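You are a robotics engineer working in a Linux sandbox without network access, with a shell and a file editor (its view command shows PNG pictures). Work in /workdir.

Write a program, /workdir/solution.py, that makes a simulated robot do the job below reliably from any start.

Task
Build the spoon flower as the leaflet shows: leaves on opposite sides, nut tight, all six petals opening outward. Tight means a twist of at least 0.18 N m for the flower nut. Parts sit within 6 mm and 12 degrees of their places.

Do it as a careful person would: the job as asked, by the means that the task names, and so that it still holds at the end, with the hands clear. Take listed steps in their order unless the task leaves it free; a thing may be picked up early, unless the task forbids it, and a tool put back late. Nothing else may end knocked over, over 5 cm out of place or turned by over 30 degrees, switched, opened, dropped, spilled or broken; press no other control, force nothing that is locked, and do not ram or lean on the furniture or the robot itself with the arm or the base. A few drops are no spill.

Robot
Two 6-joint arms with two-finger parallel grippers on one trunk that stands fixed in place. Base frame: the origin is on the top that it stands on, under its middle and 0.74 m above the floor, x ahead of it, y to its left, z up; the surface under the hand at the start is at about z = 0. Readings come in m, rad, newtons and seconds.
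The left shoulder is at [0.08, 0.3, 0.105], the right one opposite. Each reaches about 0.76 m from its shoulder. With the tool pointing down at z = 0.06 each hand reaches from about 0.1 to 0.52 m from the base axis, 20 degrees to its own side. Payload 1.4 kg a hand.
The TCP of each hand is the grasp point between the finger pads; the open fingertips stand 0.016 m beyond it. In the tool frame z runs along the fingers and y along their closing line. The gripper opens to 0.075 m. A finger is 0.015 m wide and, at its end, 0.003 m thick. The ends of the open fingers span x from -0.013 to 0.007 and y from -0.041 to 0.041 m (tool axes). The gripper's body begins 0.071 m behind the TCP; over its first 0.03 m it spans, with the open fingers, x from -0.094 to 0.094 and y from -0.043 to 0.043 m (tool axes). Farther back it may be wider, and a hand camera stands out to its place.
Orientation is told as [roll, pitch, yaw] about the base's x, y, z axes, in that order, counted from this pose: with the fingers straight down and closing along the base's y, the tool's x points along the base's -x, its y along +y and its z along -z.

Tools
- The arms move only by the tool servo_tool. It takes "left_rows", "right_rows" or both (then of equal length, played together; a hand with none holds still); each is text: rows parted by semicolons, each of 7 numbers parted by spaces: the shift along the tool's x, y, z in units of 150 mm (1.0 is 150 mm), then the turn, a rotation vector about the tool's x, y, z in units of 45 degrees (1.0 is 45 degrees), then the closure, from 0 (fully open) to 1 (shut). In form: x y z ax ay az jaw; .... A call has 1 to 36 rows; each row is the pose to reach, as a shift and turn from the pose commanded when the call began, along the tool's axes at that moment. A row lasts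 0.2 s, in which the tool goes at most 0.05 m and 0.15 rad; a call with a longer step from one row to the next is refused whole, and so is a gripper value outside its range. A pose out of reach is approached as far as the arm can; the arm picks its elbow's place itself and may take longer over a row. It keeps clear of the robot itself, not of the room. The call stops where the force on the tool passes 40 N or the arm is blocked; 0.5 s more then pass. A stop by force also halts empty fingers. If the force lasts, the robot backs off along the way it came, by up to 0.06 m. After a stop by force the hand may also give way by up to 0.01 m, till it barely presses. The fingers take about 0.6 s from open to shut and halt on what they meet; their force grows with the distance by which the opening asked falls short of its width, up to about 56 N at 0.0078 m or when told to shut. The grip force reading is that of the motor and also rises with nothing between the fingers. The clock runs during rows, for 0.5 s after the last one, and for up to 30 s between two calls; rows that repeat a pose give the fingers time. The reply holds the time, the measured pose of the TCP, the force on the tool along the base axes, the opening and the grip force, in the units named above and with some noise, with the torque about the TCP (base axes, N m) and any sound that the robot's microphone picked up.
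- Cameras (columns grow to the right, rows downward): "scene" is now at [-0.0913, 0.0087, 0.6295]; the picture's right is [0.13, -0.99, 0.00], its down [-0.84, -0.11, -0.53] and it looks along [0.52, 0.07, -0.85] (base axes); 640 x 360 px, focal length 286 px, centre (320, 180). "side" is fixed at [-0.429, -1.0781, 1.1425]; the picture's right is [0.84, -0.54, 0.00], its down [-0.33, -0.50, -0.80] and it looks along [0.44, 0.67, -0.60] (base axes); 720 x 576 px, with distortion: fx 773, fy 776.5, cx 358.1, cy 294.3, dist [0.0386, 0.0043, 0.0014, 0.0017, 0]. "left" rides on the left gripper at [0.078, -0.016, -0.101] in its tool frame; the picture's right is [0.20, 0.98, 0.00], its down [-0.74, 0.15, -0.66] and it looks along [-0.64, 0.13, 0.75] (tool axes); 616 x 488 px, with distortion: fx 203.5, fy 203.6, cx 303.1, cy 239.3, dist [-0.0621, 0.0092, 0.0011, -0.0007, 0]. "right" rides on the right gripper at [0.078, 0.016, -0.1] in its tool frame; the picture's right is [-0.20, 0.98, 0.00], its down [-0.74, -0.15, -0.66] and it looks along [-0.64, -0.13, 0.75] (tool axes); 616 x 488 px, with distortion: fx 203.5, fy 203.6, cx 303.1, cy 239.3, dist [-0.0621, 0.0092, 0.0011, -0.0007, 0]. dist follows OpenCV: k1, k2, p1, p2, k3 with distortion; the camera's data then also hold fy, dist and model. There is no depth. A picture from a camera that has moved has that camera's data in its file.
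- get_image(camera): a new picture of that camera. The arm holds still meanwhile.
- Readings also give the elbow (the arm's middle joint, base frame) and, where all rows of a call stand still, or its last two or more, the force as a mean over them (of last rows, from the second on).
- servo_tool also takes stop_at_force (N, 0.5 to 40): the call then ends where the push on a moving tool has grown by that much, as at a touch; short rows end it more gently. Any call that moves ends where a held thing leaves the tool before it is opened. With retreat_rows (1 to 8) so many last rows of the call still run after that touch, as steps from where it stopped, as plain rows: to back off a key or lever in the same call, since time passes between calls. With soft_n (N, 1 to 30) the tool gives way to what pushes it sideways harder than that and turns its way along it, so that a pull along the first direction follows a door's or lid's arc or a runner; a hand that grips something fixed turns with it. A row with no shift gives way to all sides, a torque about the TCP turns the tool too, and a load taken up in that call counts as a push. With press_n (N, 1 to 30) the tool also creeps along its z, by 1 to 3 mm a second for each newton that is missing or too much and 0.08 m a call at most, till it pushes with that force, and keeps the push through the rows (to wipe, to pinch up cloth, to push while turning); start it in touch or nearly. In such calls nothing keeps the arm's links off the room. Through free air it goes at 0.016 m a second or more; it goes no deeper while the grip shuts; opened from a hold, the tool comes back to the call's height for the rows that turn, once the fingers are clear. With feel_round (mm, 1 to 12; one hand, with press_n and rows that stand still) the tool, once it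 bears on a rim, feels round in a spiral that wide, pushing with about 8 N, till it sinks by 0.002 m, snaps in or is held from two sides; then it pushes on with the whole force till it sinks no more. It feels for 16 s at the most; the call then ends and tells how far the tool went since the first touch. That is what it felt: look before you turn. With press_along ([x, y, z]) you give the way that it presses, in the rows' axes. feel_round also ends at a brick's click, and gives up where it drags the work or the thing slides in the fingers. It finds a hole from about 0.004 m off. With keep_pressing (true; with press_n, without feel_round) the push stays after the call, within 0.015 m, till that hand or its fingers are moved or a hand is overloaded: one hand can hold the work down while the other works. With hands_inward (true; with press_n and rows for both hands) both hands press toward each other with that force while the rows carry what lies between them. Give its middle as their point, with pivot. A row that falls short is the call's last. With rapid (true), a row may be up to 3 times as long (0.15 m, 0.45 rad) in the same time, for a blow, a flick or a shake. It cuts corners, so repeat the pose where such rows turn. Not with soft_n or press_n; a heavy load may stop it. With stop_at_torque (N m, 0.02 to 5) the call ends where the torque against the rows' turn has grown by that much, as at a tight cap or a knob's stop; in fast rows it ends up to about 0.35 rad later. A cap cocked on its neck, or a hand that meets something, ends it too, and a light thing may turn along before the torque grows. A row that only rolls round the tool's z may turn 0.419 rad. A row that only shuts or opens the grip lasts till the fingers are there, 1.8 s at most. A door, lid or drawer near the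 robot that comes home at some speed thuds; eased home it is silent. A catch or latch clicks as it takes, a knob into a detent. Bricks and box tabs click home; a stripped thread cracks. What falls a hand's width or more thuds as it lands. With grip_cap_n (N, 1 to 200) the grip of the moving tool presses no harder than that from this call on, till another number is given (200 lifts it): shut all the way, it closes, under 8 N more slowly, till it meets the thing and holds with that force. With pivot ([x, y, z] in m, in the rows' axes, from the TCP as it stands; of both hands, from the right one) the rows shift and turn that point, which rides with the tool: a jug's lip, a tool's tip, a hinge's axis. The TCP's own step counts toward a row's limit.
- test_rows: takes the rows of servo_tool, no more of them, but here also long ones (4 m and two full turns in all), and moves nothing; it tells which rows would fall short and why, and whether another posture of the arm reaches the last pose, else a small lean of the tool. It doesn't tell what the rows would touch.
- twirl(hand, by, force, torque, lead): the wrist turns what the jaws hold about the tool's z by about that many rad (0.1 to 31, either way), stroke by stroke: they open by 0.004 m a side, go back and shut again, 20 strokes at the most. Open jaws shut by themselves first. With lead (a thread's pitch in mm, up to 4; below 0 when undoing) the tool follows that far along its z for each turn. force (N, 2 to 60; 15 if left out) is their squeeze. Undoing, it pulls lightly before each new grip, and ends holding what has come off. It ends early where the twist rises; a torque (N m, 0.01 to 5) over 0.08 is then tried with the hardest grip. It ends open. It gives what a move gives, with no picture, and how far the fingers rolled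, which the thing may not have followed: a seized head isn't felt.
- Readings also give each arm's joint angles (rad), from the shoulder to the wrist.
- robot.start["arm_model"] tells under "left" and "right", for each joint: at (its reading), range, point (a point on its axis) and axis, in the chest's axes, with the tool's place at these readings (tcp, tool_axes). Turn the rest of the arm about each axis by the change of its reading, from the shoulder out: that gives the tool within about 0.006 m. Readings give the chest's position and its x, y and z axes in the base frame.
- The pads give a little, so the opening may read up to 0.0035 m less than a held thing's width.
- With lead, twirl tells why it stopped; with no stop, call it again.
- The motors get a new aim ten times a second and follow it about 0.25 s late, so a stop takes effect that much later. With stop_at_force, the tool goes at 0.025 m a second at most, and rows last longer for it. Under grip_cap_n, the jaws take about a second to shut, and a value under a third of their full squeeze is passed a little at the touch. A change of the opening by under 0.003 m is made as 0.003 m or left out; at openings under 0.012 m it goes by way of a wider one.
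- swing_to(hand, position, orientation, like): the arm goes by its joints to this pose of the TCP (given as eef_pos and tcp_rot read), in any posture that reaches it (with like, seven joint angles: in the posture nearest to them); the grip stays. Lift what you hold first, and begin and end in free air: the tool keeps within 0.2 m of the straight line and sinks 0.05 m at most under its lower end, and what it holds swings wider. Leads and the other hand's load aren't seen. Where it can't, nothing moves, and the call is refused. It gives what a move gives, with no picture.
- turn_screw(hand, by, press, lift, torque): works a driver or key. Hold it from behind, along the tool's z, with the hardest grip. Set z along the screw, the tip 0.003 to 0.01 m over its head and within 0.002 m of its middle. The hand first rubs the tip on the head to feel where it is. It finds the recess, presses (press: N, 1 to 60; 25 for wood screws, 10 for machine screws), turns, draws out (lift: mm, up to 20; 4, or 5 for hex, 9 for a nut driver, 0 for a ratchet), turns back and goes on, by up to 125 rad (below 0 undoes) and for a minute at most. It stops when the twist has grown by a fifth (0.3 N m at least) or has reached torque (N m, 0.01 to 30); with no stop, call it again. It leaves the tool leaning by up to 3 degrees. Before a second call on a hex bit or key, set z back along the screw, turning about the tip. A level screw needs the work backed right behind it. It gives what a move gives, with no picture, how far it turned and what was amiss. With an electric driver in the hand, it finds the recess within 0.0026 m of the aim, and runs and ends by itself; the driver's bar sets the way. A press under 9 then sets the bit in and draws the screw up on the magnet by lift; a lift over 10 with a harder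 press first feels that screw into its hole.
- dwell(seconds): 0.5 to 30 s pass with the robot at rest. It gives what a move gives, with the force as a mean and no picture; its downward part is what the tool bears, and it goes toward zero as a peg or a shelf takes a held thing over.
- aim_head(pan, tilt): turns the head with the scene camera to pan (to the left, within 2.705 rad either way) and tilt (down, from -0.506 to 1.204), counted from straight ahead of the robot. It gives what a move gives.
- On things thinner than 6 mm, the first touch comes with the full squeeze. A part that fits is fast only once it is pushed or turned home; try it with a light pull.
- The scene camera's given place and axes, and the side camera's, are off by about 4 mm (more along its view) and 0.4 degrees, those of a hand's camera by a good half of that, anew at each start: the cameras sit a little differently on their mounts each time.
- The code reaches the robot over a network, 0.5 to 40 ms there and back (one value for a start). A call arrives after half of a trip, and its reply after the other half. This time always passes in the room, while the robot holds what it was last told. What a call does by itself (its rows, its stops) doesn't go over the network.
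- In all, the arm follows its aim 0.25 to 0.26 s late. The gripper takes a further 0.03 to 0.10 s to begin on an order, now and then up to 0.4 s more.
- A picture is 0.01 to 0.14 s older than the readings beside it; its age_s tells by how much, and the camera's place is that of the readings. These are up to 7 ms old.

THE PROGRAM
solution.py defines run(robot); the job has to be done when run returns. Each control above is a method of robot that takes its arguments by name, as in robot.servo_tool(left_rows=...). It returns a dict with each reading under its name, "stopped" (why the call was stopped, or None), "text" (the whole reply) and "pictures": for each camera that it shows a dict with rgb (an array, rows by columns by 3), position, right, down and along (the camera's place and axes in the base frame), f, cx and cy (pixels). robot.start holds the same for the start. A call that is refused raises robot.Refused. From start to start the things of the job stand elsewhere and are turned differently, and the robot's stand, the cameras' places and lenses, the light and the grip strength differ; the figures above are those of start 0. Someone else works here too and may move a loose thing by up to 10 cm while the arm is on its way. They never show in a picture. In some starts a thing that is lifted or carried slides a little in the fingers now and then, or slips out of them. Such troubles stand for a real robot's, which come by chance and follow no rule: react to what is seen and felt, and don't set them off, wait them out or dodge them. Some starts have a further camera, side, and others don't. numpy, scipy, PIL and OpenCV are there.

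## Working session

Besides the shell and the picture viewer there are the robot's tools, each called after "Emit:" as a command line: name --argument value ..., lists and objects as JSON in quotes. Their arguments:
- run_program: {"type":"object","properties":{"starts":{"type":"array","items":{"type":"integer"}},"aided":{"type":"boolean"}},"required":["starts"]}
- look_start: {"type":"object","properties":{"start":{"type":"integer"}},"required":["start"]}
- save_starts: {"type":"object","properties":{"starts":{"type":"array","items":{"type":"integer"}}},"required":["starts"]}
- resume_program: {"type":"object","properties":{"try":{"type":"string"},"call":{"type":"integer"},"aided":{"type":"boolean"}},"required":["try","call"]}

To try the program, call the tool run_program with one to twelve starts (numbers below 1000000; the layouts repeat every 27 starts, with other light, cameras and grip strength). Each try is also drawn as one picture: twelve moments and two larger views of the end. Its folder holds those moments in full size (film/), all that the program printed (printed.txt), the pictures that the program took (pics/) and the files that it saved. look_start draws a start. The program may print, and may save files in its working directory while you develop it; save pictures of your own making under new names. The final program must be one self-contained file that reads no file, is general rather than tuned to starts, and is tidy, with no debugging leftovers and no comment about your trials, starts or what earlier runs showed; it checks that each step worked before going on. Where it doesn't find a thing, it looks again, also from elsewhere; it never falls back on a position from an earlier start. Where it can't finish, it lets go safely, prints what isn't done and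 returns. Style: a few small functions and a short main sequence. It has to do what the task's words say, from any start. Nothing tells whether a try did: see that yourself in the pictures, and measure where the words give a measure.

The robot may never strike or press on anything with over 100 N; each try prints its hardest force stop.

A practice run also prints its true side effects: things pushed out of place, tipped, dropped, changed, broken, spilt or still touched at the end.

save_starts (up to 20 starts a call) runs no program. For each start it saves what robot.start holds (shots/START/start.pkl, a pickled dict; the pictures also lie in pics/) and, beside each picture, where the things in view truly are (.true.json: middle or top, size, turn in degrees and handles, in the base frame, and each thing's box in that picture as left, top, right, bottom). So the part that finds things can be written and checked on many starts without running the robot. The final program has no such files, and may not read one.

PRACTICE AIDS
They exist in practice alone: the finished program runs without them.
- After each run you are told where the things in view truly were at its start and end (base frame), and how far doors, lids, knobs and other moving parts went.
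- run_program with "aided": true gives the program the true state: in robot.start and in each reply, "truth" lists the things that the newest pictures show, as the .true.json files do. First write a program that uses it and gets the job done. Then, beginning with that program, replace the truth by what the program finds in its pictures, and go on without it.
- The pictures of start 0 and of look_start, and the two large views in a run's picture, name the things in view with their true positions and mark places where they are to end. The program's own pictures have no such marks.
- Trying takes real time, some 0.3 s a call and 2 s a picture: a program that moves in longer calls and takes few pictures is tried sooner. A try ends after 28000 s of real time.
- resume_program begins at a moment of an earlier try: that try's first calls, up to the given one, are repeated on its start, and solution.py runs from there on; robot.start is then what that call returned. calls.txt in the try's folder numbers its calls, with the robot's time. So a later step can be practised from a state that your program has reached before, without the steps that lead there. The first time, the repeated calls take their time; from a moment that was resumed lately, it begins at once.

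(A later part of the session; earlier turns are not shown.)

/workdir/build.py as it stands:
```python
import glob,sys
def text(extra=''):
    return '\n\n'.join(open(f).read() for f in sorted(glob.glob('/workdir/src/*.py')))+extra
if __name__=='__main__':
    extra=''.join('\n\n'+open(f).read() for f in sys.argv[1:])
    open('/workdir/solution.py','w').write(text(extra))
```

```bash
cd /workdir && wc -l src/*.py && cat x1.py dev2.py mocks.sh
```

```text
   145 src/a_base.py
    95 src/b_camera.py
   137 src/c_shapes.py
   167 src/d_fit.py
   125 src/e_arm.py
   147 src/f_room.py
   143 src/g_world.py
   143 src/h_grasp.py
   213 src/i_find.py
   270 src/j_survey.py
   204 src/k_pick.py
   297 src/l_mount.py
    56 src/m_main.py
  2142 total
TROUBLES=[]
_survey=survey
def survey(world):
    _survey(world); kinds=[STEPS[s][0] for s in world.to_do()]
    for kind in set(kinds):
        if len(world.loose(kind))<kinds.count(kind): log('MISSING',kind,kinds.count(kind)-len(world.loose(kind)))
_free=free_hands
def free_hands(world):
    TROUBLES.append(1)
    if len(TROUBLES)>4: raise Stop()
    _free(world)
_run=run
def run(robot):
    try: _run(robot)
    except Stop: print('dev stop')
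    except Exception: log(traceback.format_exc()); print('CRASH')
    dump('end'); log('END',sorted(WORLD[0].built),WORLD[0].tight,'cpu',round(time.process_time()),'MB',__import__('resource').getrusage(0).ru_maxrss//1024)
"""dev harness, appended to the program for aided runs"""
import sys,pickle,os,time,traceback; sys.path.insert(0,'/workdir')
np.set_printoptions(precision=2,suppress=True,linewidth=200)
NAME={'stem sleeve':'sleeve','spoon leaf':'leaf','petal holder':'holder','centre disc':'disc','flower nut':'nut','spoon petal':'petal','flower stand':'stand','stem parts board':'stem board','petal board':'petal board'}
REC=[];TRUTH={};T0=time.time();LOG=open('log.txt','w',buffering=1); NCALL=[0]; WORLD=[]; LAST={}; U6=np.array([MM]*3+[DEG]*3); FITS=[]
def log(*a): print(f'{time.time()-T0:5.0f} c{NCALL[0]} v{len(REC)}',*a,file=LOG)
LIMIT=4200
class Stop(BaseException): pass
class Spy:
    def __init__(s,r): s.r=r
    def __getattr__(s,k):
        f=getattr(s.r,k)
        if not callable(f) or k=='Refused': return f
        def g(**a):
            NCALL[0]+=1
            if time.time()-T0>LIMIT: raise Stop()
            r=f(**a); LAST[k]=r
            if k=='get_image':
                s.truth=r.get('truth',[])
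                for t in s.truth: TRUTH[t['name'],tuple(t['centre'])]=dict(t,n=len(REC))
            elif r.get('stopped') or any('out of reach' in key for key in r):
                log('STOP',k,r.get('stopped'),{key:r[key] for key in r if 'reach' in key or 'force' in key or 'torque' in key},[x.q/DEG for x in WORLD[0].arms] if WORLD else '')
                pickle.dump((a,{key:r[key] for key in r if key!='pictures'},[x.command for x in WORLD[0].arms] if WORLD else None),open(f'stop{NCALL[0]}.pkl','wb'))
            return r
        return g
_init=View.__init__
def _hook(s,p,a,b):
    _init(s,p,a,b); s.n=len(REC); REC.append(1)
    pickle.dump((dict(p,rgb=cv2.imencode('.png',p['rgb'])[1]),a and (a.side,a.play.copy(),a.gap),b,a and a.errors,WORLD and state(WORLD[0],False)),open(f'view{s.n}.pkl','wb'))
View.__init__=_hook
_winit=World.__init__
def _whook(s,robot): _winit(s,Spy(robot)); WORLD[:]=[s]
World.__init__=_whook
def safe(f,*a,**k):
    try: f and f(*a,**k)
    except Exception as e: log('hook error',repr(e),traceback.extract_tb(e.__traceback__)[-1].lineno)
def around(name,before=None,after=None):
    g=globals()[name]
    def h(*a,**k):
        t=time.time(); safe(before,*a,**k)
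        try: r=g(*a,**k)
        except Failed as e:
            if not hasattr(e,'told'): e.told=1; safe(dump,f'fail{NCALL[0]}'); log('FAILED in',name,e,[f.name for f in traceback.extract_tb(e.__traceback__)][1:],fits(),np.array(LAST.get('lag',[])))
            raise
        safe(after,r,time.time()-t,*a,**k); return r
    globals()[name]=h
def after(name,f): around(name,None,f)
def state(w,full=True): return dict(errors=[a.errors for a in w.arms],end=w.end,clutter=w.clutter if full else None,parts=[(p.kind,p.T,p.score,p.arm and p.arm.side,p.hold,p.width) for p in w.parts],built=dict(w.built),tight=w.tight,truth=list(TRUTH.values()) if full else getattr(w.robot,'truth',None) if 'truth' in w.robot.__dict__ else None,views=len(REC),q=[a.q for a in w.arms],gap=[a.gap for a in w.arms],play=[a.play for a in w.arms],jaw=[a.jaw for a in w.arms],bias=[a.bias for a in w.arms],call=NCALL[0])
def dump(name): pickle.dump(state(WORLD[0]),open(f'{name}.pkl','wb'))
def restore(robot,file,AT=0):
    S=pickle.load(open(file,'rb')); w=World(robot); w.end=S['end']; w.clutter=S['clutter']; w.tight=S['tight']; w.parts=[]
    for a,e,j,b,p in zip(w.arms,S['errors'],S['jaw'],S['bias'],S['play']): a.errors,a.jaw,a.bias,a.play=e,j,b,p
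    for k,T,s,side,hold,width in S['parts']:
        p=Part(k,T,s); p.arm,p.hold,p.width=side and getattr(w,side),hold,width; w.parts.append(p)
    w.stand=w.parts[0]
    for k,T in S['built'].items(): w.record(k,w.stand.T@T)
    NCALL[0]+=AT or S['call']; return w
def tr(kind,p):
    T=[t for t in TRUTH.values() if NAME.get(t['name'])==kind]; new=[t for t in T if t['n']>=len(REC)-1 and norm(p-t['centre'])<0.03]
    return min(new or T,key=lambda t:norm(p-t['centre']),default=dict(centre=[0,0,0],yaw=0,tilt=0))
def offset(w): return (apply(w.stand.T,[0,0,0.0945])[0]-tr('stand',w.stand.T[:3,3])['centre'])
def versus(kind,T):
    m=apply(T,SHAPES[kind].points); m=apply(T,SHAPES[kind].middle)[0]; t=tr(kind,m)
    return f"true-seen {(t['centre']-m+offset(WORLD[0]))/MM} yaw {t['yaw']}/{heading(T[:3,0])/DEG:.0f} tilt {t['tilt']}/{np.arccos(T[2,2].clip(-1,1))/DEG:.1f}"
def report(w):
    off=np.mean([(p.middle-tr(p.kind,p.middle)['centre'])*[1,1,0] for p in w.parts[:3]],0); out=[]
    for p in w.parts[3:]:
        t=tr(p.kind,p.middle); out.append(f"{p.kind[:2]}{p.score*100:.0f}/{norm(p.middle-off-t['centre'])/MM:.0f}/{np.arccos(p.T[2,2].clip(-1,1))/DEG-t['tilt']:.0f}")
    return f"stand {w.stand.T[:3,3]/MM} yaw {heading(w.stand.T[:3,0])/DEG:.0f} "+' '.join(out)
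def fits(n=8):
    s=' '.join(f'{x*100:.0f}' for x in FITS[-n:]); FITS.clear(); return '['+s+']'
def tilt(T): return round(float(np.arccos(-T[2,2].clip(-1,1))/DEG))
after('fit',lambda r,*a,**k:FITS.append(r[1].mean()))
after('look_closer',lambda r,t,w,p,*a:log('   closer',' '.join(f'{v.n}{v.arm.side[0]}{norm(v.eye-p):.2f}' for v in r),round(t)))
after('find_fixtures',lambda r,t,*a:log('   fixtures',round(t)))
after('find_parts',lambda r,t,w,v,k,*a:log('   found',k,len(a[0]),np.array([p.score for p in w.loose(k)]),round(t)))
after('survey',lambda r,t,w:(log('SURVEY',report(w),round(t)),dump(f'survey{len(w.built)}')))
around('mount',lambda w,s:(dump(f'mount{s}'),log('MOUNT',s,STEPS[s][0])),lambda r,t,*a:log('  mounted',round(t)))
around('tighten',lambda w:(dump('tighten'),log('TIGHTEN')),lambda r,t,*a:log('  tight',round(t)))
around('take',lambda w,a,p,c:log('  take',a.side,p.kind,p.middle/MM,'tilt',tilt(p.T@c.poses[0]),'rel',tilt(c.poses[0]),'merit',round(c.best/MM,1)))
def _before_close(w,a,p,pose,width): FITS.clear(); LAST['T']=p.T
around('close_on',_before_close,lambda r,t,w,a,p,pose,width:log('   closed',fits(),'gap',round(a.gap/MM,1),'moved',untwist(inv(LAST['T'])@a.pose@p.hold)/U6,'miss',(p.hold@pose)[:3,3]/MM))
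around('put',lambda w,a,place:log('  put',a.side,place[:3,3]/MM))
around('hand_over',lambda *a:(dump(f'over{len(WORLD[0].built)}'),log('  hand over')))
after('meeting',lambda r,t,*a:log('   meeting',round(r[0]/MM),r[1][:3,3]/MM,'rel',tilt(r[2]),r[3],round(t)))
after('better_place',lambda r,t,*a:log('  better place',r[0].side,round(t)))
around('enter',lambda w,p,seat:(dump(f'enter{len(w.built)}'),LAST.update(seat=seat),log('  enter',w.left.q/DEG)))
def _before_measure(w,p,posts): FITS.clear(); LAST['hold']=p.hold
around('measure',_before_measure,lambda T,t,w,p,posts:log('   measure',fits(),'off',untwist(inv(rim_of(w,p.kind,LAST['seat']))@T)/U6,'hold',(untwist(inv(PAD)@p.hold@inv(LAST['hold'])@PAD)/U6).round(1),versus(p.kind,T)))
around('lower',lambda *a:LAST.pop('lag',0),lambda r,t,w,p,seat:log('  lowered',untwist(inv(seat)@w.left.pose@p.hold)/U6,np.array(LAST.pop('lag',[]))))
around('confirm',lambda *a:FITS.clear(),lambda r,t,w,s,seat:log('  confirm',s,r,fits(),untwist(inv(seat)@w.stand.T@w.built[s])/U6 if r else '',versus(STEPS[s][0],seat)))
around('inspect',lambda w,p:(FITS.clear(),LAST.update(hold=p.hold)),lambda r,t,w,p:log('  inspect',fits(9),'hold',(untwist(inv(PAD)@p.hold@inv(LAST['hold'])@PAD)/U6).round(1),versus(p.kind,w.left.pose@p.hold),round(t)))
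def _put_after(r,t,w,a,place): pass
for _n in 'put_away','free_hands','review','fetch': around(_n)
_glide,_press=Arm.glide,Arm.press
def _ghook(s,start,end,*a,**k):
    _glide(s,start,end,*a,**k)
    if sys._getframe(1).f_code.co_name in('lower',): LAST.setdefault('lag',[]).append(round((s.pose-end)[2,3]/MM,1))
def _phook(s,T,point,force):
    _press(s,T,point,force); log('     press',force,((s.pose-T)[:3,3]/MM).round(1))
Arm.glide,Arm.press=_ghook,_phook
def add_missing(w,kind,file):
    """dev: add parts that the survey missed from the truth"""
    S=pickle.load(open(file,'rb')); st=[t for t in S['truth'] if t['name']=='flower stand'][0]; off=(w.stand.T[:3,3]-st['centre'])*[1,1,0]+[0,0,1.5*MM]; known=[apply(T,SHAPES[k].middle)[0] for k,T,*_ in S['parts'] if k==kind]
    for t in S['truth']:
        if NAME.get(t['name'])==kind and all(norm(k-t['centre'])>0.015 for k in known):
            known.append(np.array(t['centre'])); w.parts.append(Part(kind,shift(*(t['centre']+off))@turn('z',t['yaw']*DEG)@turn('y',t['tilt']*DEG)@shift(*-SHAPES[kind].middle))); log('added',t['centre'])
            w.clutter=w.clutter[cKDTree(apply(w.parts[-1].T,SHAPES[kind].skin)[:,:2]).query(w.clutter[:,:2])[0]>0.015]
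_send=Arm.send
def _shook(s,path,**k):
    _send(s,path,**k)
    if sys._getframe(1).f_code.co_name=='firm_stroke': LAST.setdefault('j6',[]).append(f"{abs(path[-1][5]-s.q[5])/DEG:.1f}/{s.reply[s.side+'_wrist_torque'][2]*100:.0f}")
Arm.send=_shook
after('firm_stroke',lambda r,t,a,p,f:log('   firm',f,round(r,3),' '.join(LAST.pop('j6',[]))))
def _exam(r,t,votes,kind,place,earlier=(),rounds=1):
    if rounds>1: log('     near',kind,round(r.score,2),'err',round(norm(r.middle-tr(kind,r.middle)['centre'])/MM))
after('examine',_exam)
after('tour',lambda r,t,*a:log('   tour',len(r),round(t)))
around('bring')
#!/bin/bash
# mocks.sh RUN... : dry runs, two at a time, from a frozen dev build
export OMP_NUM_THREADS=1; cd /workdir; python3 - <<'PY'
import build
open('/tmp/mockbuild.py','w').write(build.text('\n\n'+open('/workdir/dev2.py').read()))
PY
one(){ rm -rf /tmp/m/$1; mkdir -p /tmp/m/$1; cd /tmp/m/$1; timeout 900 python3 /workdir/mock4.py $1 > out.txt 2>&1; }
export -f one; printf '%s\n' "$@" | xargs -P2 -I{} bash -c 'one {}'
for r in "$@"; do echo "== $r: takes $(grep -c ' take ' /tmp/m/$r/log.txt) puts $(grep -c ' put ' /tmp/m/$r/log.txt) overs $(grep -c 'hand over' /tmp/m/$r/log.txt)"; grep -E "FAILED" /tmp/m/$r/log.txt | cut -c1-200; tail -4 /tmp/m/$r/out.txt | cut -c1-200; done
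```

```bash
cd /workdir && cat src/a_base.py src/f_room.py
```

```text
"""Builds the spoon flower of the leaflet."""
import contextlib
import copy
import functools
import itertools
import operator

import cv2
import numpy as np
from scipy import ndimage
from scipy.linalg import block_diag
from scipy.spatial import ConvexHull, cKDTree
from scipy.spatial.transform import Rotation

MM, DEG = 0.001, np.pi / 180
RNG = np.random.default_rng(0)


class Failed(Exception):
    """A step did not work."""


class Blocked(Failed):
    """There is no free way."""


# ---------------------------------------------------------------- poses: 4 x 4 matrices or stacks of them

def shift(x=0.0, y=0.0, z=0.0):
    xyz = np.stack(np.broadcast_arrays(x, y, z), -1)
    T = np.tile(np.eye(4), xyz.shape[:-1] + (1, 1))
    T[..., :3, 3] = xyz
    return T


def turn(axis, angle):
    i, j = {"x": (1, 2), "y": (2, 0), "z": (0, 1)}[axis]
    T = np.tile(np.eye(4), np.shape(angle) + (1, 1))
    T[..., i, i] = T[..., j, j] = np.cos(angle)
    T[..., j, i], T[..., i, j] = np.sin(angle), -np.sin(angle)
    return T


def twist(v):
    """The pose with shift v[:3] and rotation vector v[3:]."""
    T = shift(*v[:3])
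    T[:3, :3] = Rotation.from_rotvec(v[3:]).as_matrix()
    return T


def untwist(T):
    return np.r_[T[:3, 3], Rotation.from_matrix(T[:3, :3]).as_rotvec()]


def adjoint(T):
    """The matrix that turns small twists in that frame into twists in the base frame."""
    R = T[:3, :3]
    return np.block([[R, np.cross(T[:3, 3], R.T).T], [np.zeros((3, 3)), R]])


def apply(T, points):
    return np.atleast_2d(points) @ np.swapaxes(T[..., :3, :3], -1, -2) + T[..., None, :3, 3]


def unit(v):
    return v / (np.linalg.norm(v, axis=-1, keepdims=True) + 1e-12)


def wrap(angle, period=2 * np.pi):
    return (angle + period / 2) % period - period / 2


def heading(v):
    return np.arctan2(v[..., 1], v[..., 0])


inv, norm, first = np.linalg.inv, np.linalg.norm, operator.itemgetter(0)
DOWN = turn("y", np.pi)


def pointing(yaw, tilt):
    """A hand with level closing line whose fingers lean from straight down toward yaw."""
    return turn("z", yaw) @ turn("y", -np.asarray(tilt)) @ DOWN


# ---------------------------------------------------------------- kinematics

SHOULDER = {"left": np.array([0.06, 0.3, 0.105]), "right": np.array([0.06, -0.3, 0.105])}
LINKS = [shift(x=0.02), shift(z=0.264), shift(-0.06, 0, 0.245), shift(z=0.074), shift(), shift(0.044, 0, 0.1662)]
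AXES = "zyyyxz"
LOW = np.array([-2.5, -1.535, 0.55, -1.535, -1.42, -2.059])
HIGH = np.array([2.5, 2.059, 3.054, 1.535, 1.42, 2.059])
LINK_WEIGHED, LINK_MASSES = np.array([1, 2, 4, 5]), np.array([1.4, 1, 0.8, 0.8])
LINK_CENTRES = np.array([(0, 0, 0.13, 1), (-0.03, 0, 0.12, 1), (0, 0, 0, 1), (0.015, 0, 0.08, 1)])


def frames(side, q):
    """The frames of the six joints and of the tool."""
    T, out = shift(*SHOULDER[side]), []
    for j in range(6):
        out.append(T @ turn(AXES[j], q[..., j]))
        T = out[-1] @ LINKS[j]
    return out + [T]


def forward(side, q):
    return frames(side, q)[-1]


def backward(side, T):
    """Joint angles for tool poses; out of reach they lie outside the limits."""
    wrist = (T @ inv(LINKS[5]))[..., :3, 3] - SHOULDER[side]
    base = heading(wrist)
    M = turn("z", -base) @ T
    pitch = wrap(np.arctan2(M[..., 0, 2], M[..., 2, 2]) - 2) + 2
    r = np.hypot(wrist[..., 0], wrist[..., 1]) - 0.02 - 0.074 * np.sin(pitch)
    z = wrist[..., 2] - 0.074 * np.cos(pitch)
    upper, fore = 0.264, np.hypot(0.245, 0.06)
    bend = np.arccos(np.clip((r * r + z * z - upper ** 2 - fore ** 2) / (2 * upper * fore), -1, 1))
    lean = np.arctan2(r, z) - np.arctan2(fore * np.sin(bend), upper + fore * np.cos(bend))
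    elbow = bend + np.arctan2(0.06, 0.245)
    return np.stack([base, lean, elbow, pitch - lean - elbow, -np.arcsin(np.clip(M[..., 1, 2], -1, 1)),
                     np.arctan2(M[..., 1, 0], M[..., 1, 1])], -1)


def slack(q):
    """How far the joints are from their limits, and the wrist from the first joint's axis."""
    lean, fore, pitch = np.moveaxis(np.cumsum(q[..., 1:4], -1), -1, 0)
    radius = 0.02 + 0.264 * np.sin(lean) + 0.245 * np.sin(fore) - 0.06 * np.cos(fore) + 0.074 * np.sin(pitch)
    return np.minimum(np.minimum(q - LOW, HIGH - q).min(-1), 5 * (radius - 0.06))


def jacobian(side, q):
    """The twist of the hand for each joint."""
    return np.array([adjoint(F)[:, 3 + "xyz".index(axis)] for F, axis in zip(frames(side, q), AXES)]).T


def sag(side, q):
    """The pattern in which the joints give under the arm's weight."""
    F = np.stack(frames(side, q)[:6], -3)
    lever = (F[..., None, LINK_WEIGHED, :2, :] @ LINK_CENTRES[..., None])[..., 0] - F[..., None, :2, 3]
    moment = (lever * (LINK_MASSES * (np.arange(6)[:, None] <= LINK_WEIGHED))[..., None]).sum(-2)
    axis = np.stack([F[..., j, :2, "xyz".index(AXES[j])] for j in range(6)], -2)
    torque = 9.81 * (axis[..., 1] * moment[..., 0] - axis[..., 0] * moment[..., 1])
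    return torque * np.array([0, 0.05, 0.1, 0.25, 0.7, 0]) * DEG
# ---------------------------------------------------------------- keeping clear of things

def chain(p, q, radius, n):
    """Balls (x, y, z, radius) along a line, from millimetres."""
    return np.c_[np.linspace(p, q, n), np.full(n, radius)] * MM


def finger_balls():
    balls = []
    for z in (14.5, 10, 4, -3, -12, -24, -40, -58):
        radius, back = 1.5 + (16 - z) * 0.116, -8.5 - (16 - z) * 0.89
        balls.append(chain((6.5 - radius, radius, z), (back + radius, radius, z), radius, 5))
    return np.vstack(balls)


FINGER_BALLS = finger_balls()
HAND_BALLS = np.vstack([chain((-16, y, -90), (-86, y, -90), 25, 4) for y in (-25, 0, 25)]
                       + [chain((-44, 0, -125), (-44, 0, -170), 35, 2), chain((0, 0, -130), (70, 0, -130), 14, 4)])
LENS_BALL = np.array([[92, 20, -120, 24]]) * MM
COARSE = np.r_[0:2 * len(FINGER_BALLS):7, -len(HAND_BALLS) - 1:0]     # enough of the hand's balls to keep other links off
LINK_BALLS = {1: chain((0, 0, 60), (0, 0, 264), 42, 5), 2: np.r_[chain((0, -18, 0), (0, 18, 0), 45, 2),
              chain((-60, 0, 50), (-60, 0, 245), 38, 5)],
              3: np.r_[chain((0, 0, 37), (0, 0, 74), 45, 2), chain((-40, 0, 74), (-70, 0, 74), 31, 2)]}
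TRUNK = np.vstack([chain((0, 0, 0), (0, 0, 30), 57, 2), chain((0, 0, 80), (-120, 0, 450), 26, 12),
                   chain((75, -300, 105), (75, 300, 105), 48, 2)])
POSTS = np.vstack([chain((60, y, 20), (60, y, 105), 45, 3) for y in (-300, 300)])
# The robot's own guard against collisions takes some pieces to be larger than they are.
KNUCKLES = chain((-84, 28, -49), (11, 28, -49), 2, 4)
UPPER_ARM = chain((0, 0, 0), (0, 0, 264), 43, 9)
BERTH = np.outer(np.repeat([15, 38, 8], [5, 7, 4]), [0, 0, 0, MM])      # added to the links, between the arms
FEET = np.array([[(13, y - 113, -58), (107, y + 113, 58)] for y in (-300, 300)]) * MM


def carry(T, balls):
    centres = apply(T, balls[:, :3])
    return np.concatenate([centres, np.broadcast_to(balls[:, 3:], centres.shape[:-1] + (1,))], -1)


def hand_balls(side, gap):
    finger = FINGER_BALLS + [0, gap / 2, 0, 0]
    return np.vstack([finger, finger * [1, -1, 1, 1], HAND_BALLS, LENS_BALL * [1, 1 if side == "right" else -1, 1, 1]])


def guarded_balls(side, gap):
    """The hand as the guard takes it."""
    knuckles = KNUCKLES + [0, gap / 2, 0, 0]
    return np.r_[knuckles, knuckles * [1, -1, 1, 1], hand_balls(side, gap)[COARSE]]


def body(arm, q, gap):
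    """Balls that cover the hand, and others that cover the arm."""
    hand = arm.true(q)
    F = frames(arm.side, backward(arm.side, hand))
    links = np.concatenate([carry(F[j], balls) for j, balls in LINK_BALLS.items()], -2)
    return carry(hand, hand_balls(arm.side, gap)), links


def apart(balls, others):
    """The least distance between two sets of balls."""
    a, b = np.float32(balls[..., :, None, :]), np.float32(others[..., None, :, :])
    return (np.sqrt(sum((a[..., k] - b[..., k]) ** 2 for k in range(3))) - a[..., 3] - b[..., 3]).min((-1, -2))


def off_boxes(balls, boxes):
    """The least distance of the balls from the boxes, each given by two corners."""
    beyond = np.maximum(boxes[:, 0] - balls[..., None, :3], balls[..., None, :3] - boxes[:, 1]).clip(0)
    return (np.sqrt(np.einsum("...k,...k", beyond, beyond).min(-1)) - balls[..., 3]).min(-1)


def guard_room(side, q, gap):
    """How far the hand is from where the guard would stop it at the trunk, the feet or its own upper arm."""
    F = frames(side, q)
    hand = carry(F[-1], guarded_balls(side, gap))
    trunk = apart(hand, TRUNK)
    hand[..., -1, 3] -= 10 * MM
    return np.min([trunk, apart(hand, carry(F[1], UPPER_ARM)), off_boxes(hand, FEET)], 0)


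class Space:
    """The free space of one arm beside the other one at those joint angles, the points of things, barred boxes and the bench."""

    def __init__(self, arm, other, q, points, boxes, bench_end):
        self.arm, self.boxes, self.end = arm, np.array(boxes), bench_end
        self.tree = cKDTree(points, balanced_tree=False, compact_nodes=False)
        hand, links = carry(other.true(q), guarded_balls(other.side, other.gap)), body(other, q, other.gap)[1]
        self.other, self.guarded = np.r_[hand, links], np.r_[hand, links + BERTH]

    def free(self, balls):
        """How far the balls are from the things and from the bench."""
        distance = self.tree.query(balls[..., :3], distance_upper_bound=balls[..., 3].max(initial=0) + 0.04)[0]
        return (np.minimum(distance, np.maximum(balls[..., 2], balls[..., 1] - self.end)) - balls[..., 3]).min(-1)

    def clearance(self, q, gap, load=None):
        """The room left at these joint angles. All but the fingers want 8 mm more, and at a pinch do with less."""
        hand, links = body(self.arm, q, gap)
        fingers, bulk = np.split(hand, [2 * len(FINGER_BALLS)], -2)
        hand = carry(self.arm.true(q), guarded_balls(self.arm.side, gap))
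        whole, wide = (np.concatenate([hand, rest], -2) for rest in (links, links + BERTH))
        room = [self.free(bulk), self.free(links), guard_room(self.arm.side, q, gap) + 2 * MM, apart(links[..., 5:, :], TRUNK),
                apart(wide, self.guarded) - 2 * MM, off_boxes(whole, self.boxes)]
        room = np.min(room, 0) - 8 * MM
        room = np.minimum(np.maximum(room, np.minimum(0.4 * room, room + 4 * MM)), self.free(fingers))
        if load is not None:
            load = carry(self.arm.true(q), load)
            few = load[..., ::5, :]
            room = np.min([room, self.free(load), off_boxes(few, np.r_[FEET, self.boxes]), apart(few, np.r_[TRUNK, self.other])], 0)
        return np.where(slack(q) > 0, room, -1)

    def advance(self, a, b, gap, load, ends, margin):
        """How far the straight way between joint angles stays clear by the margin, or near its ends by what they have."""
        q = np.linspace(a, b, 2 + int(abs(b - a).max() / 0.04))
        tips = forward(self.arm.side, q)[:, :3, 3]
        need = np.min([np.minimum(room - MM + 12 * margin * norm(tips - tip, axis=1), margin) for tip, room in ends], 0)
        for at in range(0, len(q), 12):
            tight = np.flatnonzero(self.clearance(q[at:at + 12], gap, load) < need[at:at + 12])
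            if len(tight):
                return q[max(0, at + tight[0] - 2)]
        return b

    def route(self, start, goal, gap, load=None):
        """Joint angles that lead to the goal: two trees of free ways grow, mostly upward, till they meet."""
        side, pair = self.arm.side, np.array([start, goal])
        ends = list(zip(forward(side, pair)[:, :3, 3], self.clearance(pair, gap, load)))
        for margin in (15 * MM, 8 * MM, 2 * MM) if ends[1][1] > -8 * MM else ():
            advance = functools.partial(self.advance, gap=gap, load=load, ends=ends, margin=margin)
            trees, new = [[[start]], [[goal]]], [start]
            for attempt in range(200):
                grown, facing = trees[attempt % 2], trees[1 - attempt % 2]
                if attempt:
                    way = grown[RNG.integers(len(grown)) * RNG.integers(2)]
                    raised = shift(*RNG.normal(0, 0.02 + attempt * 5e-4, 2), RNG.uniform(0.02, 0.2)) @ forward(side, way[-1])
                    aim = np.clip(backward(side, raised) + RNG.normal(0, attempt * 3e-3, 6), LOW + 0.1, HIGH - 0.1)
                    new = way + [advance(way[-1], aim)]
                    if norm(new[-1] - way[-1]) < 0.05:
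                        continue
                    grown.append(new)
                rest = min(facing, key=lambda way: norm(way[-1] - new[-1]))
                end = advance(rest[-1], new[-1])
                if end is new[-1]:
                    way = (new + rest[::-1])[::1 - 2 * (attempt % 2)]
                    for i in range(len(way)):
                        far = next((k for k in range(len(way) - 1, i + 1, -1) if advance(way[i], way[k]) is way[k]), i + 1)
                        del way[i + 1:far]
                    return way[1:]
                if norm(end - rest[-1]) > 0.05:
                    facing.append(rest + [end])
        raise Blocked(f"no free way for the {side} arm")
```

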